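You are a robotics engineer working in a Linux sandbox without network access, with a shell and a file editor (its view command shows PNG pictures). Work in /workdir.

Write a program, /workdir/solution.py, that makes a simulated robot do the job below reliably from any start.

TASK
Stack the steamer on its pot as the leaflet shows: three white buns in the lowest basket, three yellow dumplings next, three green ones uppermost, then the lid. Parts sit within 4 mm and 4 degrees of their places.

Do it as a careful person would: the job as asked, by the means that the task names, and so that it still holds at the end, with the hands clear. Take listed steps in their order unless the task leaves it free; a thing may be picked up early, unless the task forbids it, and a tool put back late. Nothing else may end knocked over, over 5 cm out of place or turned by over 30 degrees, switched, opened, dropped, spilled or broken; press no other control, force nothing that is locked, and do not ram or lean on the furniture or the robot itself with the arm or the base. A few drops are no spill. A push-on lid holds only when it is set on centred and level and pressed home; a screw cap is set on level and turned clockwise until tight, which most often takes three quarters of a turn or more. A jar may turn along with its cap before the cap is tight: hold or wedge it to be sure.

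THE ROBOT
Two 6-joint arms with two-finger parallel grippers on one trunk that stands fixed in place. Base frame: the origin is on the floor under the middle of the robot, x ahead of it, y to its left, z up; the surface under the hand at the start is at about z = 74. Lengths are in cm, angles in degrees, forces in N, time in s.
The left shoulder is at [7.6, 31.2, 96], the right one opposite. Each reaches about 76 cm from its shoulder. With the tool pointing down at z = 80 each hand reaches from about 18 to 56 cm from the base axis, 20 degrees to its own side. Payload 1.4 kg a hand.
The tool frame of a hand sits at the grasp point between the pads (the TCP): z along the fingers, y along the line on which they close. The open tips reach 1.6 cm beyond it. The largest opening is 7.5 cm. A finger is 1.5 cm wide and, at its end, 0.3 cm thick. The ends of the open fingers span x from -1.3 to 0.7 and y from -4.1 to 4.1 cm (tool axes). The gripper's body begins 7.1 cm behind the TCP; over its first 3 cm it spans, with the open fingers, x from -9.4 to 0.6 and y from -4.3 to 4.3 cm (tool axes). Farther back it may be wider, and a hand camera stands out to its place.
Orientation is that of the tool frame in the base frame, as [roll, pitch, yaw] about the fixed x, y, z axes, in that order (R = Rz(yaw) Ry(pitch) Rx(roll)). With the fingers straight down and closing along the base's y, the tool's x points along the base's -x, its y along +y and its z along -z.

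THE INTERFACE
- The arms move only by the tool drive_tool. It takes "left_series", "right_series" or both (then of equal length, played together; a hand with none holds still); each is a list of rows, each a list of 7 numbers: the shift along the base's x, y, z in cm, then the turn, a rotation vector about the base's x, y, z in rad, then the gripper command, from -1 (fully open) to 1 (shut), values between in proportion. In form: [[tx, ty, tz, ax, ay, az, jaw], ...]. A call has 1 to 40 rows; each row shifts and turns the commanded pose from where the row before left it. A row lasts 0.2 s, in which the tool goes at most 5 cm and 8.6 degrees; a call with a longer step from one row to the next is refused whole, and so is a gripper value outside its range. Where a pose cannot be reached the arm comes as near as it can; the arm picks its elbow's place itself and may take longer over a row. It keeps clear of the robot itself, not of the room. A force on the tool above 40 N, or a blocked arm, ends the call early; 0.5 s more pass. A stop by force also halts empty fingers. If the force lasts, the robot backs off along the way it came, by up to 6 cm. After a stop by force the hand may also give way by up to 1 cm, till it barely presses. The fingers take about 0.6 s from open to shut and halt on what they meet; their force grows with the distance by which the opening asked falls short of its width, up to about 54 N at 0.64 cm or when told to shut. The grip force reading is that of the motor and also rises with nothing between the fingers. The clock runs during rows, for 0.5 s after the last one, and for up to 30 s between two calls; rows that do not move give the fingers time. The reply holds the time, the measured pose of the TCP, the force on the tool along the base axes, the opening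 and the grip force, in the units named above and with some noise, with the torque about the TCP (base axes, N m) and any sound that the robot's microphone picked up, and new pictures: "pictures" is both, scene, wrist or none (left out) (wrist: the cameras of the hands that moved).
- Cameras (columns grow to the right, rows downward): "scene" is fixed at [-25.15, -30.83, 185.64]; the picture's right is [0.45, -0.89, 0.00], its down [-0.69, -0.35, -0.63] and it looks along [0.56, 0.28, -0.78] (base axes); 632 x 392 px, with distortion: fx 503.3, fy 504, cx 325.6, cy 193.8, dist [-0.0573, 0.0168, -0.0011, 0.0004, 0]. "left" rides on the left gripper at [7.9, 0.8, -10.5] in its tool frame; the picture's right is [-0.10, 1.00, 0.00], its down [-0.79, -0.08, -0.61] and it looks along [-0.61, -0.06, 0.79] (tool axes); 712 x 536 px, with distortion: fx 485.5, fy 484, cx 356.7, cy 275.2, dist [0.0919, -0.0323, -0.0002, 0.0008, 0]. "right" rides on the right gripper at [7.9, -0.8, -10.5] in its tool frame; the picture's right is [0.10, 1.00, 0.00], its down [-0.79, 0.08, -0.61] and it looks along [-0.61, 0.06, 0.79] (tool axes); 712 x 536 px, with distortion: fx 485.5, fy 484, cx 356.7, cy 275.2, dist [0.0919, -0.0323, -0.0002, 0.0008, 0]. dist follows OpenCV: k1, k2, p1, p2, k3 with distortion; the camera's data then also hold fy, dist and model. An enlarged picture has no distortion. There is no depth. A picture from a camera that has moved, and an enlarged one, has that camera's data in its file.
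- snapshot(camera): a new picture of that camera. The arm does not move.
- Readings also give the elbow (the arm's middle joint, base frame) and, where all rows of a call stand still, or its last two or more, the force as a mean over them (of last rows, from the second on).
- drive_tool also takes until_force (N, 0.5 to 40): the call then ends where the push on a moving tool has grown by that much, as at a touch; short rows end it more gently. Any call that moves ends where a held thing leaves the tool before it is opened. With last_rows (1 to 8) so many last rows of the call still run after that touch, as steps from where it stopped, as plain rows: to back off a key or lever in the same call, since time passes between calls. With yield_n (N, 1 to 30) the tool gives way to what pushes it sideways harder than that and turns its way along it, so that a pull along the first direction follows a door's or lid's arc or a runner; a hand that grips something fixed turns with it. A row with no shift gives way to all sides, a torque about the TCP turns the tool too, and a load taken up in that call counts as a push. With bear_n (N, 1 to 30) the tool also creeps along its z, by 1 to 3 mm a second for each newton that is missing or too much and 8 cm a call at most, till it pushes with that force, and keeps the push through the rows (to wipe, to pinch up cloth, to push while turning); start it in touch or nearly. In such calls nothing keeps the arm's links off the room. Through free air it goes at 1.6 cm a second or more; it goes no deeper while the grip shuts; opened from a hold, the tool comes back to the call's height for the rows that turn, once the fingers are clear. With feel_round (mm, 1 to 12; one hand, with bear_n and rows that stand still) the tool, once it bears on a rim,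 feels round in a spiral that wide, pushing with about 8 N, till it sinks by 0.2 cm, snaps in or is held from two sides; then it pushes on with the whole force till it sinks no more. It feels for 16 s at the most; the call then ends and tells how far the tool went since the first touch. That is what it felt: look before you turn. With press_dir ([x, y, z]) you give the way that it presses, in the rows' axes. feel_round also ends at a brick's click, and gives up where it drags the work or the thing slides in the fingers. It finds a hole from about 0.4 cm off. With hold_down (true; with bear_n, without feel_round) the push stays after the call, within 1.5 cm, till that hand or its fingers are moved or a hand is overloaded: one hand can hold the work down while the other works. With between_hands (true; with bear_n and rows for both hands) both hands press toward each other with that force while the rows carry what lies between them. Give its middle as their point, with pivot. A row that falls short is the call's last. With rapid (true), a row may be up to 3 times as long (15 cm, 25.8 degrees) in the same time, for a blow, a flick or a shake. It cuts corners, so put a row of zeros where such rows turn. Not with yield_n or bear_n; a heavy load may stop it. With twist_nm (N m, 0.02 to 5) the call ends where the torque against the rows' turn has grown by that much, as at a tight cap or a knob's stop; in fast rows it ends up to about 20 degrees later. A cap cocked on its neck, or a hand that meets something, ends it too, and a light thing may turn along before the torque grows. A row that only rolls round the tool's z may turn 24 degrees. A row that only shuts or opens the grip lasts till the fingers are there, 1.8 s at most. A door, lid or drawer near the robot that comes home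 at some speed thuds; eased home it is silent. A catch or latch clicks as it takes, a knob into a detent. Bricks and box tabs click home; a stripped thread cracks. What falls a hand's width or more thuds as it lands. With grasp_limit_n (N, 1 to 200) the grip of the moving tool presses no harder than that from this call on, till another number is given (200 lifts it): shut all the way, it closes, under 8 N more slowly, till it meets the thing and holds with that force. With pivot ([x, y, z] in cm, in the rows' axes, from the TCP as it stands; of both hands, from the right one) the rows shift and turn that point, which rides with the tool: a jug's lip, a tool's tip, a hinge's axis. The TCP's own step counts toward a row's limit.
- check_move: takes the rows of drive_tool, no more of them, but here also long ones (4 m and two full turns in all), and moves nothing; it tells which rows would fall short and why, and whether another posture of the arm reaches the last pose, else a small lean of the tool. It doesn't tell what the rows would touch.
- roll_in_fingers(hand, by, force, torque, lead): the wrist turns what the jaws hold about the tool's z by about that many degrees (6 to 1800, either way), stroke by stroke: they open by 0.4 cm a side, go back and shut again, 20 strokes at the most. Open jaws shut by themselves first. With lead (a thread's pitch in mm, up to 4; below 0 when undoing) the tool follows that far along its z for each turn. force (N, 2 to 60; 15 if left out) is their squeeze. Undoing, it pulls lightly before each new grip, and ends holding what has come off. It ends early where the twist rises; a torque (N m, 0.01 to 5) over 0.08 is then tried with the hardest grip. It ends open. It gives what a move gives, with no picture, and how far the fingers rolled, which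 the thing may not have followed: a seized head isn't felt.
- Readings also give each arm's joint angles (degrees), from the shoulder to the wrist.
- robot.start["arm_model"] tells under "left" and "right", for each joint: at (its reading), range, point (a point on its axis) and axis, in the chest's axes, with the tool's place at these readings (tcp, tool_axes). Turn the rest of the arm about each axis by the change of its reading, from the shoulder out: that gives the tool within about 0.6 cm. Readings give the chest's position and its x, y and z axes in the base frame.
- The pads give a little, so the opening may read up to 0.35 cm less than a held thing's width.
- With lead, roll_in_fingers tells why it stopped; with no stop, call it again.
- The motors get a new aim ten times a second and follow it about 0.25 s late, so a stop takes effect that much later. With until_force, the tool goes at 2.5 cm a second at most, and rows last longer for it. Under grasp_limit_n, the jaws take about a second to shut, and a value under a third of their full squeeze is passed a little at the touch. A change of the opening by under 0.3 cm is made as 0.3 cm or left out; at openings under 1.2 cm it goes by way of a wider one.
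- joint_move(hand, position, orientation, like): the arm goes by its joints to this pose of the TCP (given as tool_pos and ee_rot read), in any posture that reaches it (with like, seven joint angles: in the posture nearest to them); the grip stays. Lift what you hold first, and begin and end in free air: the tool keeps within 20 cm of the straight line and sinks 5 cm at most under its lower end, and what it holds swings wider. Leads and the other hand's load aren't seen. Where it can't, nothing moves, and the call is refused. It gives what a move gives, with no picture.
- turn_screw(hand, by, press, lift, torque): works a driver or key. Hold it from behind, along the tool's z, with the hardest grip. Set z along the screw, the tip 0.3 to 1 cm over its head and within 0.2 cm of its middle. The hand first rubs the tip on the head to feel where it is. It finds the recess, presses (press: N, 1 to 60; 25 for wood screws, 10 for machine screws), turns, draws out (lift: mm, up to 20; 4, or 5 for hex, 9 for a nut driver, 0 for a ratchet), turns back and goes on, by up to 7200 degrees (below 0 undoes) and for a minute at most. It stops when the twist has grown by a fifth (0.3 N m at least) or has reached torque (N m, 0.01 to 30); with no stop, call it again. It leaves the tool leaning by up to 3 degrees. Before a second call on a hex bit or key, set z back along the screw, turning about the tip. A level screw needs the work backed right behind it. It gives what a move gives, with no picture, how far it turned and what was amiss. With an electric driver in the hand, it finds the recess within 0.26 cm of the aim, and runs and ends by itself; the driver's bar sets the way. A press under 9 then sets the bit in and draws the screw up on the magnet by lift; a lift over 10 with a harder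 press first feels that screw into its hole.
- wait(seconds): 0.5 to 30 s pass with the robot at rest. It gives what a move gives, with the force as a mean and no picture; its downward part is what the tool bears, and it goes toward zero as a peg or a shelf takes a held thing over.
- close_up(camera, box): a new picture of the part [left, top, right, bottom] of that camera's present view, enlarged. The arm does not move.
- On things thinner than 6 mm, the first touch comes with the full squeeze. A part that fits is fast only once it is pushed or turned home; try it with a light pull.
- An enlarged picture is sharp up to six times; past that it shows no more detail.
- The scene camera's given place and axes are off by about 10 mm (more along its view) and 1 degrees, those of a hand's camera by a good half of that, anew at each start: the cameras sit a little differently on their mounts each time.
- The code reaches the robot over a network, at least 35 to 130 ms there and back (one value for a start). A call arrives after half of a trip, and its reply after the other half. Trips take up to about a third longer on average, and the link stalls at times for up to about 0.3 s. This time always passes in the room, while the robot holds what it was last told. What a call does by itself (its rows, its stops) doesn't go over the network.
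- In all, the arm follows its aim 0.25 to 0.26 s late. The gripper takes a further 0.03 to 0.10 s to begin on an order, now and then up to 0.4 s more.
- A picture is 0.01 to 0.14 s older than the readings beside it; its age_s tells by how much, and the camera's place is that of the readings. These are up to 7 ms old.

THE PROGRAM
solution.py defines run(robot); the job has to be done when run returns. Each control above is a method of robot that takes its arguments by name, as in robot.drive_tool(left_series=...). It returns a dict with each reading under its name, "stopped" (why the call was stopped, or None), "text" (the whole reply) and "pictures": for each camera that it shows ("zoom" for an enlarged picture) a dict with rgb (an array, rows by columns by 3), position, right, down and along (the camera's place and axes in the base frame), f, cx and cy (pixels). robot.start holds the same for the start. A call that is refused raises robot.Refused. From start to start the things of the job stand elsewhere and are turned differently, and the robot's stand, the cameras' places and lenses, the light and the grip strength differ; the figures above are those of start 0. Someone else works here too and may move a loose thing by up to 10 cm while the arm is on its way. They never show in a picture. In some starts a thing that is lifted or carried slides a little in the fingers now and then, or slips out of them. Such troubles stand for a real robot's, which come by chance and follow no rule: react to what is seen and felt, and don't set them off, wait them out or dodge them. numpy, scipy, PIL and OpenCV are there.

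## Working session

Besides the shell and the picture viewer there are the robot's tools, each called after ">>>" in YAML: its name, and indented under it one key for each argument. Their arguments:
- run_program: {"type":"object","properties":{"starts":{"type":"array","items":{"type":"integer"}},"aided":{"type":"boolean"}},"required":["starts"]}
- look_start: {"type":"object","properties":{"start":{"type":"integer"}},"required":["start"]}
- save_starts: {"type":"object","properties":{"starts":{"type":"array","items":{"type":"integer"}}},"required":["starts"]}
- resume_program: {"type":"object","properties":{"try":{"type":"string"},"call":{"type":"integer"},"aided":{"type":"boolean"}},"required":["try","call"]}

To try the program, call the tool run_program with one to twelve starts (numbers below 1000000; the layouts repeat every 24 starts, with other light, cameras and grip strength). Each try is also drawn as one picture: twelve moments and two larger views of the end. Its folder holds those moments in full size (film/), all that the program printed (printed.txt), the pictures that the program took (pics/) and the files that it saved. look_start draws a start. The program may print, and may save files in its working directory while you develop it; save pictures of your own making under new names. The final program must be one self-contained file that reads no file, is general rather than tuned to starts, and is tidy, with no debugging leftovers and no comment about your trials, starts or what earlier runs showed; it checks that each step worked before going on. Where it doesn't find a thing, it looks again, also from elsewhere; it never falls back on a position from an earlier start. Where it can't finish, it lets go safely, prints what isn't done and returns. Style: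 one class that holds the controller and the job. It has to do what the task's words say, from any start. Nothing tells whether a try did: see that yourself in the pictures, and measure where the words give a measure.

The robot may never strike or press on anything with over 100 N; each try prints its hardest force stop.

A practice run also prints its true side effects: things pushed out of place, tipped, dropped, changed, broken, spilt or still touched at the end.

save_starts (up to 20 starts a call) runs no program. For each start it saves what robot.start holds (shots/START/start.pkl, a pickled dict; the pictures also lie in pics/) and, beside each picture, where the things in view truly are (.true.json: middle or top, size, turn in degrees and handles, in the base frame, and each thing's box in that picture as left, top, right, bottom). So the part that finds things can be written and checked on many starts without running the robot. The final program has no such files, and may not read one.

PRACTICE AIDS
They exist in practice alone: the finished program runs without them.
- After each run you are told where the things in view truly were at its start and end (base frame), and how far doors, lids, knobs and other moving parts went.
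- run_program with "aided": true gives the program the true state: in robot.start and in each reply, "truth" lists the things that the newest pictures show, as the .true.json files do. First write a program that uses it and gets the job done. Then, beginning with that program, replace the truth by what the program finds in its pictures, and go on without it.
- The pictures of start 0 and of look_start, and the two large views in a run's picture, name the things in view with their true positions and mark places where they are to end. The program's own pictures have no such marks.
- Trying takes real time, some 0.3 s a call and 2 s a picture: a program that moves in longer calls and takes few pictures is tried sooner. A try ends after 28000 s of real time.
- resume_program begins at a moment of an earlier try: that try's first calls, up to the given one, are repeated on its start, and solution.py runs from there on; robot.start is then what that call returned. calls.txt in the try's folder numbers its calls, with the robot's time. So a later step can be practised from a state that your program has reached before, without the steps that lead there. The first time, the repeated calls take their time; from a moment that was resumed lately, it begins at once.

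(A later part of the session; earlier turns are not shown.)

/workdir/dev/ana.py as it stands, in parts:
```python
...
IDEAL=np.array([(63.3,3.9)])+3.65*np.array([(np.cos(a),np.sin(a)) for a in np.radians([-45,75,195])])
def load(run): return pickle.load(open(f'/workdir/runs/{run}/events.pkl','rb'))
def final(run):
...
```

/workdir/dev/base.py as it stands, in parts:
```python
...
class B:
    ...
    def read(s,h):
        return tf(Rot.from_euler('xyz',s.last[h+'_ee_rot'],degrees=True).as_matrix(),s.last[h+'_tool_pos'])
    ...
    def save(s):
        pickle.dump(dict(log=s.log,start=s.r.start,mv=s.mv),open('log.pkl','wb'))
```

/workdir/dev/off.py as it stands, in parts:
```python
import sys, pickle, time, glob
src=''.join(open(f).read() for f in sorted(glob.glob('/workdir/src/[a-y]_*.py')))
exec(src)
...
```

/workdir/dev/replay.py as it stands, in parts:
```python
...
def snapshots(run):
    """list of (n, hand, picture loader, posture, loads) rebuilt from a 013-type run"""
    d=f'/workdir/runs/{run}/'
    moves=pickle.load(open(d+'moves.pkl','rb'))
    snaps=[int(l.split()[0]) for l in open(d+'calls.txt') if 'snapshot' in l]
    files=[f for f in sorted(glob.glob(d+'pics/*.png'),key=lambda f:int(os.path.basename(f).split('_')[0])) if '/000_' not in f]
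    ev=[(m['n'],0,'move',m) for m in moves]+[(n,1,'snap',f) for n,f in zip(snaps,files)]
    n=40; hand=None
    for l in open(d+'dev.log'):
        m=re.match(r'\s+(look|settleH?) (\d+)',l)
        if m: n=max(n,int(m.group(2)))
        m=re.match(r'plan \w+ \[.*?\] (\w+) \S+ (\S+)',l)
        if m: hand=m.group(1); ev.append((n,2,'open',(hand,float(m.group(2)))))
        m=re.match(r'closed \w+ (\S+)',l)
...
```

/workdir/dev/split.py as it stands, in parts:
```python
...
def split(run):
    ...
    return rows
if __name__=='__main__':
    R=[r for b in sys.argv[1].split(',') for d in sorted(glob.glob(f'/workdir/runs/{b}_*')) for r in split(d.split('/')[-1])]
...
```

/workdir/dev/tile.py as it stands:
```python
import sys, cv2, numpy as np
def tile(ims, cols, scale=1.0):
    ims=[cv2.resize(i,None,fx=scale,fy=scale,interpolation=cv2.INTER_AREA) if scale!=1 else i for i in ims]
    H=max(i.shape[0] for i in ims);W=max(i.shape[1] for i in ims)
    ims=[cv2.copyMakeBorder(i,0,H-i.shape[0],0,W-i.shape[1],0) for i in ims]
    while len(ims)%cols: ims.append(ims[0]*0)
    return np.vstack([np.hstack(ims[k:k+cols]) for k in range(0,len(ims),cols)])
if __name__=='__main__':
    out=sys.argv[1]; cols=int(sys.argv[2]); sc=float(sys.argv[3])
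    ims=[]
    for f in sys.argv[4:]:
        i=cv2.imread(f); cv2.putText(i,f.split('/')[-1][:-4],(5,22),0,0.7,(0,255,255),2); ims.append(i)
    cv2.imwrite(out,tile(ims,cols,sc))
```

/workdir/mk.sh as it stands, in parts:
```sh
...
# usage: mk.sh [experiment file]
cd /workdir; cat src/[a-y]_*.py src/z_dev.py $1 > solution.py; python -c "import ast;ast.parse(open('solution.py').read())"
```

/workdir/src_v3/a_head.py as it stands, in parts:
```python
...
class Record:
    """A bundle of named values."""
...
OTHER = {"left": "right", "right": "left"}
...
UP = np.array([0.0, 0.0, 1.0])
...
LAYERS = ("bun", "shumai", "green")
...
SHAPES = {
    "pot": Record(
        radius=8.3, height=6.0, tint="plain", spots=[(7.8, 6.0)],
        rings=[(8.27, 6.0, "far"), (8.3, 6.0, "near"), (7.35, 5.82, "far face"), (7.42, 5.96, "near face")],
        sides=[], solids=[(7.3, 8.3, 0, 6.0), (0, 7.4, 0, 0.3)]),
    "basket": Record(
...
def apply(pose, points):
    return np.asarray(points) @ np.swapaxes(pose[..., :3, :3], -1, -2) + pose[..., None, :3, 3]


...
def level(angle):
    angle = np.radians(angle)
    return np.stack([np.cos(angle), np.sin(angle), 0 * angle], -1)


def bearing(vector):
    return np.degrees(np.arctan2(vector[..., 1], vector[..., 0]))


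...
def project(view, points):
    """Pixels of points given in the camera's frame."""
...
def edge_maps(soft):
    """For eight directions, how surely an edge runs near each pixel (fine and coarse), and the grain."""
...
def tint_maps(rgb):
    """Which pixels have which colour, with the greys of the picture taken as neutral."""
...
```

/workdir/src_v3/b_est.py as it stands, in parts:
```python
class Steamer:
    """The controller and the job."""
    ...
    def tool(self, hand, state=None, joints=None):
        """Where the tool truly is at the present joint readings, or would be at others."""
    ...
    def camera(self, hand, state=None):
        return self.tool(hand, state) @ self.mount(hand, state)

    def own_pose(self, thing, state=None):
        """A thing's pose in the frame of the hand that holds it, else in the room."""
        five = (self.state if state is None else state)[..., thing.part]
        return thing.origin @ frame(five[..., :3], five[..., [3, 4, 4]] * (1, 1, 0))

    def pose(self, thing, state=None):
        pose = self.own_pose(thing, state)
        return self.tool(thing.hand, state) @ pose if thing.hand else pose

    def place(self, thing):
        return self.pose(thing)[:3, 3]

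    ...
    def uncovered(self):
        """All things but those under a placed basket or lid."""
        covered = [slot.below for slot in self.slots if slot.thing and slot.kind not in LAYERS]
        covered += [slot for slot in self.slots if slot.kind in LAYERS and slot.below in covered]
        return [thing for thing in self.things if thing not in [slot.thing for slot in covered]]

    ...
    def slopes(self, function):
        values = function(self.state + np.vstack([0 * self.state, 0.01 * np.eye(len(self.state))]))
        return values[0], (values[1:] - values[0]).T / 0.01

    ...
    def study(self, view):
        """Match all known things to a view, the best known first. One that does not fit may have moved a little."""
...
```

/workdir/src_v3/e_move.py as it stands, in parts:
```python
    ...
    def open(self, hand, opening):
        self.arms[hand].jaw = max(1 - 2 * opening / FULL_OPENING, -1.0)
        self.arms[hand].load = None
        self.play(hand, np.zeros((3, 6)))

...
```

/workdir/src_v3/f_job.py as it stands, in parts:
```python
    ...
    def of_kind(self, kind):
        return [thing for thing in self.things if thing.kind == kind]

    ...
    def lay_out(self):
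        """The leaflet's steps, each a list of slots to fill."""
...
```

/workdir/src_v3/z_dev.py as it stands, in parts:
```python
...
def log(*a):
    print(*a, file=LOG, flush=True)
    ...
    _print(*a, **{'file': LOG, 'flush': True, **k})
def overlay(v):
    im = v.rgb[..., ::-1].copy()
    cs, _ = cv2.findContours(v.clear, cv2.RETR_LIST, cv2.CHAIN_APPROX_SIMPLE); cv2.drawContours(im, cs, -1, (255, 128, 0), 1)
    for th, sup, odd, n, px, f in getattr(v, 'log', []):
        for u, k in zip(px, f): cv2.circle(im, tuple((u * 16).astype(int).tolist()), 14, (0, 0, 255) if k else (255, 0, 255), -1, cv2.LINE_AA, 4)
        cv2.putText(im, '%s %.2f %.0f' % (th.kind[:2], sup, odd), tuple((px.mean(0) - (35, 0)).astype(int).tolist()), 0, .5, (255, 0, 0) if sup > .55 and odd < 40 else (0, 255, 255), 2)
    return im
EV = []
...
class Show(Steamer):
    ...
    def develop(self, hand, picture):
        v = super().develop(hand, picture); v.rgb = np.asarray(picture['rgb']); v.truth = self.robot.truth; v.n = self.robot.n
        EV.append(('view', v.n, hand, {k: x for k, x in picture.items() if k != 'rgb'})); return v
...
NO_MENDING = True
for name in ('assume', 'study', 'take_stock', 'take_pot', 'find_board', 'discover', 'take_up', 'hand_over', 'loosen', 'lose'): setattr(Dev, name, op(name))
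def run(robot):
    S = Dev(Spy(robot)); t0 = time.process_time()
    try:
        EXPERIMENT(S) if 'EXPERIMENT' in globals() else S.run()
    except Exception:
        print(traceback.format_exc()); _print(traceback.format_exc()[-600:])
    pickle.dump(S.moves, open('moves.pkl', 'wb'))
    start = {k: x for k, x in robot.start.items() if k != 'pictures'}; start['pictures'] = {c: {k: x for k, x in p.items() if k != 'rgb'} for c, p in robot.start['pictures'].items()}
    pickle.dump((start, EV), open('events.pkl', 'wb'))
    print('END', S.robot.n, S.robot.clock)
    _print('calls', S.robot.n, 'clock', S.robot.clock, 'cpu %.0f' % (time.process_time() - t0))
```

```bash
cd /workdir/dev; nproc; free -g | head -2; cat > rep.py <<'E'
"""Offline replay of a try's events with the present estimator."""
import os; os.environ['OMP_NUM_THREADS']=os.environ['OPENBLAS_NUM_THREADS']='1'
import sys, pickle, glob, time, builtins
SRC=os.environ.get('SRC','/workdir/src')
src=''.join(open(f).read() for f in sorted(glob.glob(SRC+'/[a-y]_*.py')))
for pair in filter(None,os.environ.get('SUB','').split('@@')):
    a,b=pair.split('=>'); assert a in src,a; src=src.replace(a,b)
exec(src); cv2.setNumThreads(1)
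np.set_printoptions(precision=2,suppress=True,linewidth=200)
z=open('/workdir/src/z_dev.py').read(); exec(z[z.index('def overlay'):z.index('EV = []')])
say=builtins.print
def print(*a,**k): pass
POT=np.array([63.3,3.9,74])
def replay(run,hook=None,upto=10**9):
    d=f'/workdir/runs/{run}/'; start,EV=pickle.load(open(d+'events.pkl','rb'))
    files=[f for f in sorted(glob.glob(d+'pics/*.png'),key=lambda f:int(os.path.basename(f).split('_')[0])) if '/000_' not in f]
    S=Steamer(Record(start=start)); S.steps=S.lay_out(); V={}; places={}; S.T={e[1]:e[3] for e in EV if e[0]=='truth'}; S.run_name=run
    def un(x):
        if isinstance(x,list): return [un(y) for y in x]
        if isinstance(x,dict): return {k:un(y) for k,y in x.items()}
        if isinstance(x,tuple) and len(x)==2 and isinstance(x[0],str):
            if x[0]=='view': return V[x[1]]
            if x[0]=='slot': return S.slots[x[1]]
            if x[0]=='record': return Record(**x[1])
            if x[0]=='thing':
                k,p,h=places[x[1]]; return min(S.of_kind(k),key=lambda t:norm(S.place(t)-p)+50*(t.hand!=h))
        return x
    for e in EV:
        if e[1]>upto: break
        S.n=e[1]
        if e[0]=='view':
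            p=dict(e[3]); p['rgb']=cv2.imread(files.pop(0))[...,::-1].copy(); v=V[e[1]]=S.develop(e[2],p); v.rgb=p['rgb']; v.n=e[1]
            for k in sorted(V)[:-14]: del V[k]
        elif e[0]=='op':
            a=un(e[3])
            if e[2]=='study': a[0].log=[]
            if hook: hook(S,'before',e[2],a)
            getattr(S,e[2])(*a)
            if e[2] in('hand_over','lose'):
                for arm in S.arms.values():
                    if arm.load is a[0]: arm.load=None
            if e[4]: places=e[4]
            if hook: hook(S,'after',e[2],a)
    return S
def err(S,t,n=None):
    """estimate minus truth of a thing's middle, with the pot as the gauge"""
    mid=apply(S.pose(t),[(0,0,SHAPES[t.kind].height/2)])[0]-S.place(S.base.thing)+POT
    for m in range(n or S.n,(n or S.n)-3,-1):
        c=[np.array(x[1:4]) for x in S.T.get(m,[]) if x[0]==t.kind and norm(np.array(x[1:4])-mid)<3]
        if c: return mid-min(c,key=lambda x:norm(x-mid))
    return np.full(3,np.nan)
def batch(fn,pattern):
    from multiprocessing import Pool
    runs=[d.split('/')[-1] for p in pattern.split(',') for d in sorted(glob.glob(f'/workdir/runs/{p}'))]
    with Pool(os.cpu_count()) as P: return dict(zip(runs,P.map(fn,runs,1)))
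E
cat > r1.py <<'E'
from rep import *
def one(run):
    out=[]
    def hook(S,when,name,a):
        if not S.base.thing: return
        if name=='study' and when=='after':
            for t in a[0].seen:
                if t.hand: out.append(('held',t.kind,S.n,a[0].hand==t.hand,err(S,t),S.place(t)[2]))
        if name=='hand_over' and when=='before' and a[2]: out.append(('over',a[0].kind,S.n,0,err(S,a[0]),0))
        if name=='take_up' and when=='before':
            out.append(('pick',a[0].kind,S.n,0,err(S,a[0],S.n-4),0))
            for s in S.slots:
                if s.thing and s.thing in S.uncovered() and s.kind!=a[0].kind and not getattr(s,'done',0): s.done=1; out.append(('review',s.kind,S.n,0,err(S,s.thing,S.lastn.get(id(s.thing))),0))
        if name=='study' and when=='after':
            S.lastn=getattr(S,'lastn',{}); S.lastn.update({id(t):S.n for t in a[0].seen})
    try: replay(run,hook)
    except Exception as x: say(run,'FAILED',repr(x))
    return out
if __name__=='__main__':
    t0=time.time(); R=batch(one,sys.argv[1]); pickle.dump(R,open('/tmp/r1.pkl','wb'))
    for tag in('held','over','review'):
        for kind in('basket','lid')+LAYERS:
            A=np.array([r[4] for o in R.values() for r in o if r[:2]==(tag,kind) and not(tag=='held' and (r[3] or r[5]<79))]).reshape(-1,3); A=A[np.isfinite(A[:,0])]
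            if len(A): say(tag,kind,len(A),'mean',A.mean(0),'rms',np.sqrt((A**2).mean(0)),'p50/90/max',np.percentile(norm(A[:,:2],axis=1),(50,90,100)))
    say('%.0f s'%(time.time()-t0))
E
timeout 570 python r1.py '020_*'
```

```text
2
               total        used        free      shared  buff/cache   available
Mem:               3           0           3           0           0           3
held basket 127 mean [ 0.   -0.06  0.03] rms [0.12 0.19 0.13] p50/90/max [0.07 0.17 1.39]
held lid 38 mean [-0.02 -0.02  0.08] rms [0.07 0.07 0.1 ] p50/90/max [0.09 0.16 0.2 ]
held bun 27 mean [ 0.04 -0.07 -0.02] rms [0.1  0.12 0.08] p50/90/max [0.14 0.23 0.31]
held shumai 30 mean [-0.   -0.04  0.1 ] rms [0.18 0.17 0.14] p50/90/max [0.16 0.33 0.85]
held green 14 mean [ 0.02 -0.08 -0.09] rms [0.11 0.14 0.11] p50/90/max [0.1  0.26 0.43]
over basket 33 mean [ 0.04 -0.02 -0.01] rms [0.07 0.06 0.09] p50/90/max [0.07 0.16 0.18]
over lid 10 mean [ 0.   -0.04  0.05] rms [0.06 0.07 0.08] p50/90/max [0.07 0.16 0.17]
over bun 33 mean [ 0.01 -0.01 -0.06] rms [0.1  0.1  0.13] p50/90/max [0.1  0.19 0.37]
over shumai 30 mean [0.08 0.06 0.09] rms [0.18 0.15 0.14] p50/90/max [0.13 0.23 0.88]
over green 30 mean [ 0.    0.01 -0.  ] rms [0.12 0.1  0.09] p50/90/max [0.1  0.23 0.41]
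review basket 32 mean [ 0.03 -0.02  0.06] rms [0.05 0.07 0.08] p50/90/max [0.06 0.12 0.23]
review bun 33 mean [-0.01  0.01  0.  ] rms [0.05 0.06 0.03] p50/90/max [0.07 0.12 0.14]
review shumai 30 mean [0.02 0.03 0.02] rms [0.11 0.11 0.04] p50/90/max [0.1  0.25 0.35]
review green 30 mean [-0.05 -0.03 -0.03] rms [0.08 0.08 0.07] p50/90/max [0.1  0.15 0.22]
258 s
```

```bash
cd /workdir/dev; python - <<'E'
import pickle,numpy as np
from ana import *
import os
fs=[]
start,EV=load('020_start11'); ops=[e for e in EV if e[0]=='op' and e[4]]
for k,e in enumerate(ops):
    if e[2]=='hand_over' and e[4][e[3][0][1]][0] in('green','bun'):
        v=[o[3][0][1] for o in ops[:k] if o[2]=='study'][-2:]; fs+=['../runs/020_start11/v%03d.jpg'%n for n in v]
os.system('python tile.py /tmp/t.png 4 0.55 '+' '.join(fs))
E
```

```text
(no output)
```

View /tmp/t.png

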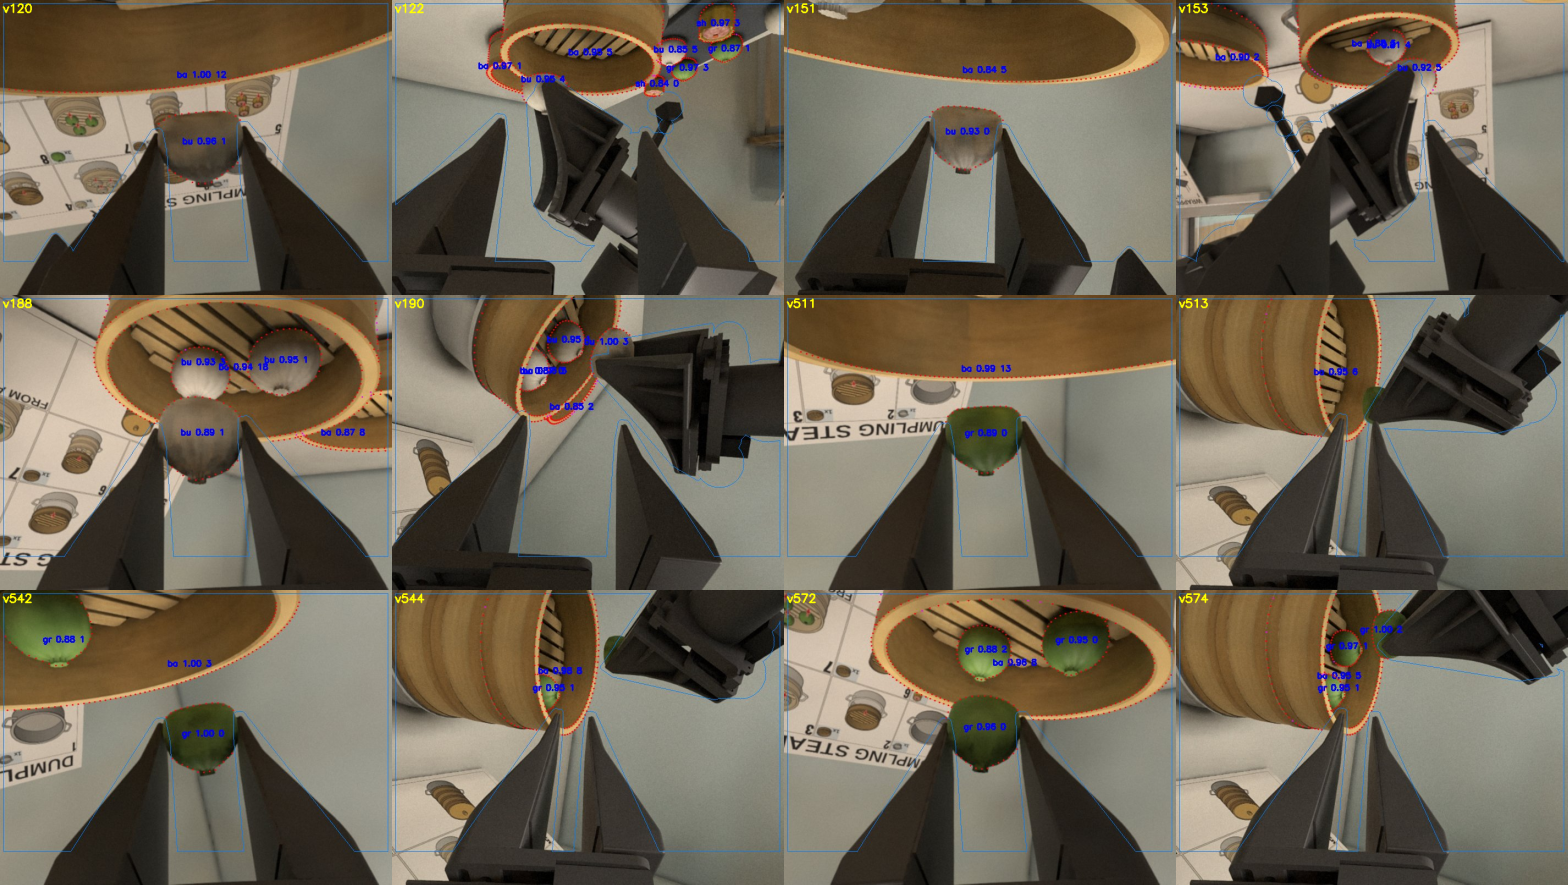

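```bash
cd /workdir/dev; cat > r2.py <<'E'
from rep import *
import copy
def one(run):
    """cache the state before each pair of hover looks"""
    out=[]
    def hook(S,when,name,a):
        if name=='study' and when=='before' and S.base.thing:
            t=S.arms[OTHER[a[0].hand]].load
            if t and t.kind in LAYERS:
                T=S.T; S.T={n:T[n] for n in range(S.n-3,S.n+1) if n in T}; v=copy.copy(a[0]); 
                for k in('soft','fine','coarse','tints'): setattr(v,k,None)
                pickle.dump((S.__dict__,v),open(f'/tmp/cache/{run}_{S.n}.pkl','wb')); S.T=T
    replay(run,hook)
if __name__=='__main__':
    os.makedirs('/tmp/cache',exist_ok=True); batch(one,sys.argv[1])
E
timeout 570 python r2.py '020_*'; ls /tmp/cache | wc -l; du -sh /tmp/cache
cat > r3.py <<'E'
from rep import *
from tile import tile
def get(f):
    d,v=pickle.load(open(f,'rb')); S=Steamer.__new__(Steamer); S.__dict__.update(d)
    v.soft=cv2.GaussianBlur(np.sqrt(v.rgb.astype(np.float32)),(0,0),0.8); v.fine,v.coarse,v.grain=edge_maps(v.soft); v.tints=tint_maps(v.rgb); v.log=[]
    return S,v
def one(f):
    S,v=get(f); t=S.arms[OTHER[v.hand]].load; e0=err(S,t); S.study(v); e1=err(S,t)
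    px=project(v,apply(inv(S.camera(v.hand))@S.pose(t),[(0,0,1.6)]))[0].astype(int)
    v.log=[l for l in v.log if l[0] is t]
    im=np.pad(v.rgb[...,::-1],((70,70),(70,70),(0,0)))[px[1]:px[1]+140,px[0]:px[0]+140]; im=cv2.resize(im,None,fx=1.6,fy=1.6,interpolation=cv2.INTER_CUBIC)
    cs,_=cv2.findContours(v.clear,cv2.RETR_LIST,cv2.CHAIN_APPROX_SIMPLE); cv2.drawContours(im,[((c-px+70.5)*1.6).astype(int) for c in cs],-1,(255,128,0),1)
    for l in v.log[-1:]:
        for u,k in zip(l[4],l[5]): cv2.circle(im,tuple(((u-px+70.3)*1.6*16).astype(int).tolist()),18,(0,0,255) if k else (255,0,255),-1,cv2.LINE_AA,4)
    cv2.putText(im,'%s %.2f>%.2f'%(f.split('start')[1][:-4],norm(e0[:2]),norm(e1[:2])),(2,14),0,.45,(0,255,255),1)
    h=level(bearing(S.tool(t.hand)[:3,2])); R=np.array([h,np.cross(UP,h),UP])
    return f,t.kind,t in v.seen,R@e0,R@e1,im
if __name__=='__main__':
    from multiprocessing import Pool
    with Pool(2) as P: R=P.map(one,sorted(glob.glob('/tmp/cache/*.pkl')))
    pickle.dump(R,open('/tmp/r3.pkl','wb'))
    for kind in LAYERS:
        A=np.array([r[3:5] for r in R if r[1]==kind and norm(r[3])<1.2]); say(kind,len(A),'seen',sum(r[2] for r in R if r[1]==kind),'before',A[:,0].mean(0),A[:,0].std(0),'after',A[:,1].mean(0),A[:,1].std(0),np.percentile(norm(A[:,1,:2],axis=1),(50,90,100)))
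    R.sort(key=lambda r:-np.nan_to_num(norm(r[4][:2]))); ims=[r[5] for r in R[:21]]
    cv2.imwrite('/tmp/t.png',np.vstack([np.hstack(ims[i:i+7]) for i in (0,7,14)]))
E
python r3.py; SUB='needed = 14 if pinched else 18 if soft else 40=>needed = 14 if pinched else 8 if soft and thing.hand else 18 if soft else 40' python r3.py
```

```text
95
132M	/tmp/cache
bun 34 seen 27 before [ 0.01 -0.07  0.07] [0.11 0.14 0.1 ] after [ 0.01 -0.07 -0.01] [0.08 0.11 0.08] [0.14 0.23 0.31]
shumai 31 seen 30 before [-0.   -0.08  0.1 ] [0.24 0.16 0.12] after [-0.   -0.04  0.1 ] [0.17 0.18 0.1 ] [0.16 0.33 0.85]
green 30 seen 14 before [-0.05 -0.15  0.02] [0.13 0.14 0.09] after [-0.03 -0.13 -0.01] [0.13 0.15 0.11] [0.19 0.39 0.49]
bun 34 seen 34 before [ 0.01 -0.07  0.07] [0.11 0.14 0.1 ] after [ 0.01 -0.07 -0.02] [0.07 0.11 0.07] [0.13 0.22 0.31]
shumai 31 seen 31 before [-0.   -0.08  0.1 ] [0.24 0.16 0.12] after [-0.   -0.04  0.1 ] [0.17 0.18 0.1 ] [0.16 0.33 0.85]
green 30 seen 30 before [-0.05 -0.15  0.02] [0.13 0.14 0.09] after [-0.04 -0.13 -0.03] [0.11 0.14 0.09] [0.19 0.37 0.43]
```

View /tmp/t.png

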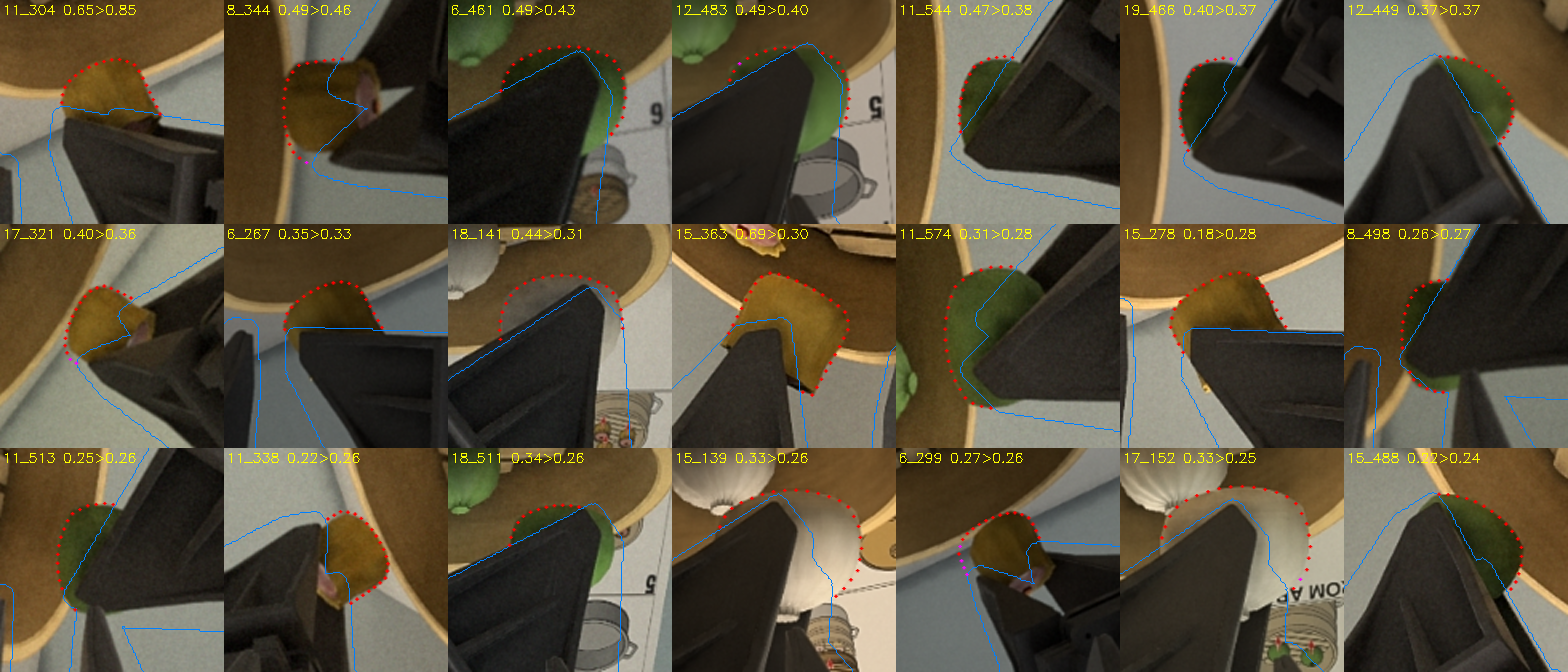

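```bash
cd /workdir/dev; cat > r4.py <<'E'
from r3 import *
def one(f):
    S,v=get(f); t=S.arms[OTHER[v.hand]].load; S.study(v)
    b=[s.thing for s in S.slots if s.kind=='basket' and s.thing][-1]
    h=level(bearing(S.tool(t.hand)[:3,2])); R=np.array([h,np.cross(UP,h),UP])
    J=S.slopes(lambda x:(apply(S.pose(t,x),[(0,0,1.6)])[...,0,:]-S.pose(b,x)[...,:3,3])@R.T)[1]
    sl=IDEALS(S,t)
    return f.split('start')[1][:-4],t.kind,t.hand,sl,R@(err(S,t)-err(S,b)),R@err(S,b),np.sqrt(np.diag(J@S.covariance@J.T)),S.state[S.arms[t.hand].errors['illusion']],S.own_pose(t)[:3,3]+1.6*S.own_pose(t)[:3,2],S.posture[t.hand].slack
def IDEALS(S,t): return sum(bool(s.thing) for s in S.slots if s.kind==t.kind)
from multiprocessing import Pool
with Pool(2) as P: R=P.map(one,sorted(glob.glob('/tmp/cache/*.pkl')))
R=[r for r in R if norm(r[4])<.6]
for kind in LAYERS:
    for j in range(3):
        A=np.array([r[4:7] for r in R if r[1]==kind and r[3]==j]); say(kind.ljust(6),j,len(A),'rel mean',A[:,0].mean(0),'sd',A[:,0].std(0),'pred',A[:,2].mean(0),'basket',A[:,1].mean(0),A[:,1].std(0),''.join(r[2][0] for r in R if r[1]==kind and r[3]==j))
for r in R:
    if r[1]=='green' and r[3]<2: say(r[0],r[2][0],r[3],r[4],r[7][:3],r[8],r[9].round(1))
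E
SUB='needed = 14 if pinched else 18 if soft else 40=>needed = 14 if pinched else 8 if soft and thing.hand else 18 if soft else 40' python r4.py
```

```text
bun    0 11 rel mean [-0.02 -0.09  0.02] sd [0.09 0.15 0.08] pred [0.09 0.11 0.07] basket [0.05 0.03 0.01] [0.04 0.06 0.05] lllllllllll
bun    1 11 rel mean [-0.05 -0.1  -0.02] sd [0.09 0.14 0.06] pred [0.09 0.1  0.07] basket [ 0.02 -0.04  0.02] [0.04 0.05 0.03] lrrrrrrrlrr
bun    2 12 rel mean [-0.02 -0.03 -0.1 ] sd [0.04 0.06 0.04] pred [0.08 0.09 0.06] basket [0.04 0.02 0.02] [0.04 0.04 0.02] llllllllllll
shumai 0 9 rel mean [-0.07 -0.1   0.14] sd [0.06 0.17 0.08] pred [0.09 0.1  0.07] basket [0.01 0.01 0.02] [0.04 0.06 0.04] lllllllll
shumai 1 10 rel mean [-0.04 -0.09  0.11] sd [0.24 0.12 0.1 ] pred [0.11 0.09 0.07] basket [0.04 0.01 0.01] [0.04 0.04 0.04] llllllllll
shumai 2 11 rel mean [-0.01 -0.05  0.05] sd [0.1  0.11 0.05] pred [0.08 0.1  0.07] basket [0.01 0.02 0.02] [0.05 0.06 0.03] lllllllllll
green  0 10 rel mean [-0.1  -0.21  0.08] sd [0.11 0.1  0.07] pred [0.09 0.1  0.07] basket [ 0.04  0.02 -0.05] [0.06 0.07 0.07] llllllllll
green  1 10 rel mean [-0.09 -0.12 -0.  ] sd [0.16 0.11 0.07] pred [0.09 0.1  0.07] basket [ 0.02 -0.03 -0.03] [0.05 0.08 0.07] llrrlrrlrl
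green  2 10 rel mean [-0.03 -0.01 -0.1 ] sd [0.05 0.07 0.04] pred [0.08 0.09 0.06] basket [ 0.04 -0.02  0.  ] [0.06 0.08 0.06] llllllllll
10_431 l 0 [-0.08 -0.23  0.05] [ 0.78  0.26 -0.04] [0.05 0.01 0.66] [ 0.   0.8  0.7  1.  -1.   0.9]
10_462 l 1 [-0.04 -0.03 -0.08] [ 0.26  0.32 -0.09] [-0.08  0.05  0.67] [-0.2  1.  -1.   1.   0.3  1. ]
11_513 l 0 [-0.1  -0.17  0.1 ] [ 0.41  0.2  -0.04] [0.07 0.   0.82] [-0.  -0.9  1.  -0.5 -1.   0.8]
11_544 l 1 [-0.34 -0.08 -0.04] [ 0.28  0.52 -0.07] [-0.11  0.01  0.67] [-0.8 -1.   1.  -0.1  0.1  1. ]
12_449 l 0 [-0.23 -0.29  0.17] [ 0.82  0.29 -0.1 ] [0.18 0.01 0.74] [ 0.3 -1.   1.  -0.4 -0.2 -0.1]
12_483 r 1 [ 0.01 -0.27  0.04] [ 0.06  1.04 -0.06] [-0.02  0.07  0.59] [-0.4  1.  -1.   0.   0.9  1. ]
15_488 l 0 [-0.2  -0.29  0.14] [ 0.85  0.29 -0.09] [ 0.18 -0.    0.79] [ 1.   0.2  1.  -1.   0.9 -0.2]
15_522 r 1 [-0.09  0.01  0.09] [ 0.54 -0.34  0.  ] [0.07 0.03 0.69] [ 1.  -1.   1.   0.1  0.9 -1. ]
16_475 l 0 [ 0.09  0.05 -0.07] [0.47 0.17 0.04] [0.08 0.02 0.69] [ 0.8  0.1 -0.1  0.1 -1.   1. ]
16_509 l 1 [-0.11 -0.13 -0.03] [-0.05 -0.67 -0.02] [-0.    0.05  0.68] [-0.  -1.   1.   0.4 -1.  -0.9]
17_497 l 0 [ 0.06 -0.31  0.03] [0.43 0.08 0.02] [-0.01  0.02  0.7 ] [-0.3  0.5  1.  -0.4 -0.8 -1. ]
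17_530 r 1 [-0.09 -0.2   0.02] [ 0.79 -0.12  0.05] [0.05 0.04 0.79] [-1.  -1.   1.  -1.  -0.9 -1. ]
18_476 l 0 [-0.23 -0.22  0.12] [ 0.83  0.34 -0.06] [0.02 0.03 0.74] [ 0.6 -1.   1.  -1.   0.5 -1. ]
18_511 r 1 [ 0.02 -0.08  0.06] [ 0.86  0.34 -0.04] [-0.02  0.03  0.54] [ 0.1 -1.   1.  -1.  -1.   1. ]
19_435 l 0 [-0.06 -0.17  0.08] [ 0.65  0.32 -0.01] [-0.05  0.01  0.65] [ 1.  -1.   1.   0.3  0.9 -1. ]
19_466 l 1 [-0.4  -0.14  0.1 ] [-0.02 -0.99 -0.15] [0.14 0.03 0.69] [-0.8  1.  -1.   1.  -0.7 -1. ]
6_428 l 0 [-0.2  -0.16  0.11] [ 0.6   0.29 -0.02] [-0.17 -0.01  0.74] [ 0.5 -0.9  1.  -1.   0.  -1. ]
6_461 r 1 [-0.01 -0.33 -0.11] [0.6  0.25 0.05] [0.13 0.03 0.63] [-0.9 -0.9  0.7 -0.2 -1.  -1. ]
8_498 l 0 [-0.02 -0.28  0.09] [-0.05 -0.97 -0.06] [-0.06  0.02  0.63] [-1.  -1.  -0.7 -0.4 -0.5 -1. ]
8_530 l 1 [ 0.16  0.03 -0.06] [ 0.96  0.21 -0.17] [0.07 0.08 0.71] [-0.1 -1.   1.  -0.5  0.7 -1. ]
```

```bash
cd /workdir/dev; python - <<'E'
s=open('rep.py').read()
s=s.replace("def replay(run,hook=None,upto=10**9):","class Done(Exception): pass\ndef save(S,f):\n    T=S.T; S.T=None; pickle.dump(S.__dict__,open(f,'wb')); S.T=T\ndef replay(run,hook=None,upto=10**9,state=None):")
s=s.replace("""    for e in EV:
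        if e[1]>upto: break
        S.n=e[1]
""","""    first=0
    if state:
        T=S.T; S.__dict__.update(pickle.load(open(state,'rb'))); S.T=T; first=S.at; places=S.known; files=files[sum(e[0]=='view' for e in EV[:first]):]
    for S.at,e in list(enumerate(EV))[first:]:
        if e[1]>upto: break
        S.n=e[1]; S.known=places
""")
open('rep.py','w').write(s)
E
cat > r2.py <<'E'
from rep import *
def one(run):
    def hook(S,when,name,a):
        if name=='loosen' and when=='before' and a[0].hand and getattr(a[0],'cached',0)!=a[0].origin[0,0]:
            a[0].cached=a[0].origin[0,0]; save(S,f'/tmp/cache/{a[0].kind}-{run}-{S.n}.pkl')
    replay(run,hook)
if __name__=='__main__':
    os.system('rm -rf /tmp/cache; mkdir /tmp/cache'); batch(one,sys.argv[1])
E
sed -i 's/needed = 14 if pinched else 18 if soft else 40/needed = 14 if pinched else 8 if soft and thing.hand else 18 if soft else 40/' ../src/b_est.py
timeout 570 python r2.py '020_*'; ls /tmp/cache | wc -l
cat > r5.py <<'E'
from rep import *
def one(f):
    run=f.split('-')[1]; out={}
    def rel(S,t):
        b=[s.thing for s in S.slots if s.kind=='basket' and s.thing][-1]
        h=level(bearing(S.tool(t.hand)[:3,2])); R=np.array([h,np.cross(UP,h),UP]); return R@(err(S,t)-err(S,b))
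    def hook(S,when,name,a):
        t=[t for t in S.things if t.hand][0]
        out.setdefault('key',(t.kind,sum(bool(s.thing) for s in S.slots if s.kind==t.kind)))
        out.setdefault('pre',rel(S,t))
        if name=='study' and when=='after': out['own' if a[0].hand==t.hand else 'obs']=rel(S,t)
        if name=='hand_over': out['over']=rel(S,t)
        if name in('hand_over','lose'): raise Done
    try: replay(run,hook,state=f)
    except Done: pass
    return out
if __name__=='__main__':
    from multiprocessing import Pool
    with Pool(2) as P: R=P.map(one,[f for k in LAYERS for f in sorted(glob.glob(f'/tmp/cache/{k}*.pkl'))])
    R=[r for r in R if 'over' in r and norm(r['over'])<.6]
    for kind in LAYERS if len(sys.argv)>1 else [None]:
        for j in range(3):
            say(kind,j,*[k+' %s %s'%(np.nanmean(A,0),np.nanstd(A,0)) for k in('pre','own','obs','over') for A in [np.array([r[k] for r in R if r['key'][1]==j and kind in(None,r['key'][0])])]])
    A=np.array([r['over'] for r in R]); say(len(A),'rms',np.sqrt((A**2).mean(0)).round(3).tolist(),np.percentile(norm(A[:,:2],axis=1),(50,90,100)))
E
time python r5.py 1
```

```text
137
bun 0 pre [-0.01 -0.12 -0.16] [0.14 0.14 0.08] own [-0.02 -0.04  0.11] [0.13 0.22 0.12] obs [-0.02 -0.09  0.02] [0.09 0.15 0.08] over [-0.06 -0.06 -0.04] [0.05 0.11 0.07]
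bun 1 pre [-0.07 -0.08 -0.07] [0.1  0.12 0.06] own [-0.04 -0.14  0.06] [0.14 0.16 0.08] obs [-0.05 -0.1  -0.03] [0.09 0.14 0.06] over [-0.    0.05 -0.1 ] [0.15 0.11 0.16]
bun 2 pre [-0.03 -0.01  0.01] [0.09 0.24 0.12] own [-0.04 -0.03 -0.03] [0.07 0.06 0.03] obs [-0.02 -0.03 -0.1 ] [0.04 0.06 0.04] over [ 0.01 -0.02 -0.14] [0.04 0.14 0.07]
shumai 0 pre [-0.02 -0.13 -0.04] [0.09 0.19 0.18] own [-0.03 -0.09  0.07] [0.09 0.19 0.12] obs [-0.06 -0.04  0.12] [0.05 0.17 0.08] over [-0.06  0.06  0.09] [0.07 0.11 0.07]
shumai 1 pre [-0.13 -0.13 -0.02] [0.22 0.19 0.12] own [-0.14 -0.09  0.06] [0.2  0.12 0.12] obs [-0.08 -0.07  0.1 ] [0.15 0.11 0.09] over [0.07 0.04 0.08] [0.07 0.08 0.08]
shumai 2 pre [0.03 0.03 0.17] [0.24 0.26 0.27] own [-0.02 -0.05  0.05] [0.23 0.09 0.1 ] obs [-0.01 -0.02  0.05] [0.11 0.08 0.05] over [0.03 0.   0.05] [0.12 0.12 0.09]
green 0 pre [-0.04 -0.2  -0.17] [0.1  0.1  0.11] own [-0.1  -0.19  0.14] [0.11 0.13 0.06] obs [-0.1  -0.2   0.08] [0.11 0.1  0.06] over [-0.07 -0.01  0.09] [0.1  0.11 0.08]
green 1 pre [-0.1  -0.19  0.06] [0.2  0.19 0.12] own [-0.11 -0.18  0.06] [0.17 0.15 0.09] obs [-0.09 -0.12  0.  ] [0.16 0.1  0.07] over [-0.04  0.02 -0.02] [0.11 0.09 0.09]
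green 2 pre [-0.08 -0.18  0.03] [0.08 0.2  0.1 ] own [-0.1  -0.04 -0.03] [0.08 0.07 0.03] obs [-0.03 -0.01 -0.11] [0.05 0.08 0.04] over [-0.05  0.06 -0.07] [0.06 0.11 0.05]
91 rms [0.105, 0.119, 0.123] [0.13 0.24 0.38]
real	0m34.417s
user	1m3.142s
sys	0m0.973s
```

```bash
cd /workdir/dev; cat > r6.py <<'E'
from rep import *
def one(f):
    run=f.split('-')[1]; out=[]; ref={}
    M={m['n']:m for m in pickle.load(open(f'/workdir/runs/{run}/moves.pkl','rb'))}
    def hook(S,when,name,a):
        t=[t for t in S.things if t.hand][0]; hand=t.hand
        if not ref:
            x=S.state.copy(); x[S.arms[hand].errors['wobble']]=0; ref['play']=x[S.arms[hand].errors['play']].copy(); x[S.arms[hand].errors['play']]=0; ref['x']=x
        if name in('hand_over','lose'): raise Done
        if name=='loosen' and when=='before' and not out or name=='assume' and when=='after' and S.n in M and M[S.n]['hand']==hand:
            n=max(k for k in M if k<=S.n and M[k]['hand']==hand); m=M[n]
            x=np.r_[ref['x'],S.state[len(ref['x']):]]; mid=apply(S.pose(t,x),[(0,0,SHAPES[t.kind].height/2)])[0]-S.pose(S.base.thing,x)[:3,3]+POT
            c=[np.array(u[1:4]) for u in S.T.get(S.n,[]) if u[0]==t.kind and norm(np.array(u[1:4])-mid)<2]
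            if c:
                q=S.posture[hand].joints; e=min(c,key=lambda u:norm(u-mid))-mid
                out.append(dict(n=S.n,e=np.array([e@level(q[0]),e@level(q[0]+90),e[2]]),d=np.diff([m['q0'],*m['path'][:-1],m['q']],axis=0),q=q,aim=m['aim'],slack=S.posture[hand].slack,z=mid[2],play=ref['play'],hand=hand))
    try: replay(run,hook,state=f)
    except Done: pass
    return f[11:-4],out
if __name__=='__main__':
    from multiprocessing import Pool
    with Pool(2) as P: R=P.map(one,[f for k in LAYERS for f in sorted(glob.glob(f'/tmp/cache/{k}*.pkl'))])
    pickle.dump(R,open('/tmp/r6.pkl','wb'))
    for name,o in R[34:64:2]:
        say(name.replace('020_start','').ljust(14),o[0]['hand'][0],'play %.2f'%o[0]['play'][0],' | '.join('%+.1f s%+.1f %+.2f'%(x['d'][-1][0],x['slack'][0],x['e'][1]) for x in o))
E
python r6.py
```

```text
shumai-10-308  l play 0.14 +0.0 s+0.9 +0.07 | -0.5 s+1.0 +0.08 | +0.1 s+0.6 -0.03 | +0.3 s-1.0 -0.29 | -0.3 s+1.0 +0.01 | +0.1 s+0.6 -0.01 | +0.4 s-1.0 -0.30 | +0.5 s-1.0 -0.27 | -0.1 s-0.4 -0.24
shumai-11-300  l play 0.14 -0.0 s+1.0 -0.03 | +0.1 s+0.2 -0.04 | +0.2 s-1.0 -0.21 | +0.4 s-1.0 -0.20 | -0.3 s+1.0 +0.10 | +0.0 s+0.7 -0.03
shumai-11-418  l play 0.14 -0.0 s-0.6 -0.27 | +0.7 s-1.0 -0.31 | +0.2 s-1.0 -0.31 | -0.1 s-0.5 -0.29 | -0.0 s-0.5 -0.28 | +0.0 s-0.7 -0.25
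shumai-12-323  l play 0.18 -0.2 s+0.5 -0.06 | +0.4 s-1.0 -0.10 | +0.3 s-1.0 -0.19 | -0.1 s-0.1 -0.08 | -0.0 s+0.2 -0.03
shumai-15-274  l play 0.12 +0.1 s+0.3 +0.14 | +0.8 s-1.0 -0.14 | +0.6 s-1.0 -0.15 | -0.1 s-0.4 -0.08 | -0.0 s-0.1 -0.09
shumai-15-359  l play 0.12 +0.2 s-0.8 +0.13 | +0.2 s-0.8 +0.17 | -0.8 s+1.0 +0.10 | -0.5 s+1.0 +0.17 | +0.1 s+0.5 +0.14 | +0.0 s+0.3 +0.07 | -0.1 s+0.9 +0.11 | -0.0 s+1.0 +0.10
shumai-16-304  l play 0.16 +0.2 s-0.5 +0.23 | +0.1 s-0.9 +0.15 | +0.3 s-1.0 -0.11 | -0.1 s-0.5 -0.13 | -0.2 s+1.0 +0.13 | +0.1 s+0.0 +0.01 | -0.2 s+1.0 +0.16
shumai-17-286  l play 0.18 -0.0 s+1.0 +0.12 | -0.3 s+1.0 +0.21 | -0.0 s+1.0 +0.13 | -0.2 s+1.0 +0.13 | +0.0 s+0.8 +0.12
shumai-17-386  l play 0.16 -0.0 s-0.7 -0.20 | +1.1 s-1.0 -0.19 | +0.5 s-1.0 -0.17 | +0.5 s-1.0 -0.21 | -0.1 s-0.3 -0.10
shumai-18-302  l play 0.16 +0.1 s-0.1 +0.10 | +0.1 s-1.0 +0.01 | -0.2 s+0.7 +0.19 | -0.1 s+1.0 +0.24 | -0.0 s+1.0 +0.25 | -0.3 s+1.0 +0.21 | +0.3 s-1.0 -0.09 | +0.0 s-1.0 -0.18 | +0.0 s-1.0 -0.20 | -0.0 s-0.7 -0.13 | +0.3 s-1.0 -0.15
shumai-19-274  l play 0.18 +0.0 s+0.8 +0.09 | -0.1 s+1.0 +0.16 | -0.4 s+1.0 +0.16 | +0.3 s-1.0 -0.17 | +0.1 s-1.0 -0.23 | +0.0 s-1.0 -0.26 | -0.1 s-0.4 -0.17
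shumai-19-345  l play 0.18 +0.1 s+0.5 +0.24 | -0.2 s+1.0 +0.30 | -0.6 s+1.0 +0.31 | +0.4 s-1.0 -0.16 | -0.0 s-0.6 -0.14 | -0.1 s+0.1 +0.07
shumai-6-295   l play 0.17 +0.3 s-1.0 +0.25 | +0.4 s-1.0 -0.21 | +0.0 s-1.0 -0.20 | +0.3 s-1.0 -0.20 | -0.3 s+1.0 +0.10 | -0.1 s+1.0 +0.22 | +0.0 s+0.6 +0.12
shumai-8-265   l play 0.14 +0.1 s+0.0 +0.22 | -0.1 s+0.9 +0.12 | -0.4 s+1.0 +0.14 | +0.2 s-0.5 -0.06 | +0.2 s-1.0 -0.26 | -0.0 s-0.9 -0.20 | -0.0 s-0.6 -0.20
shumai-8-407   l play 0.14 -0.3 s+1.0 -0.32 | +1.2 s-1.0 -0.25 | +1.2 s-1.0 -0.27 | +0.2 s-1.0 -0.28 | -0.2 s+0.2 -0.20
```

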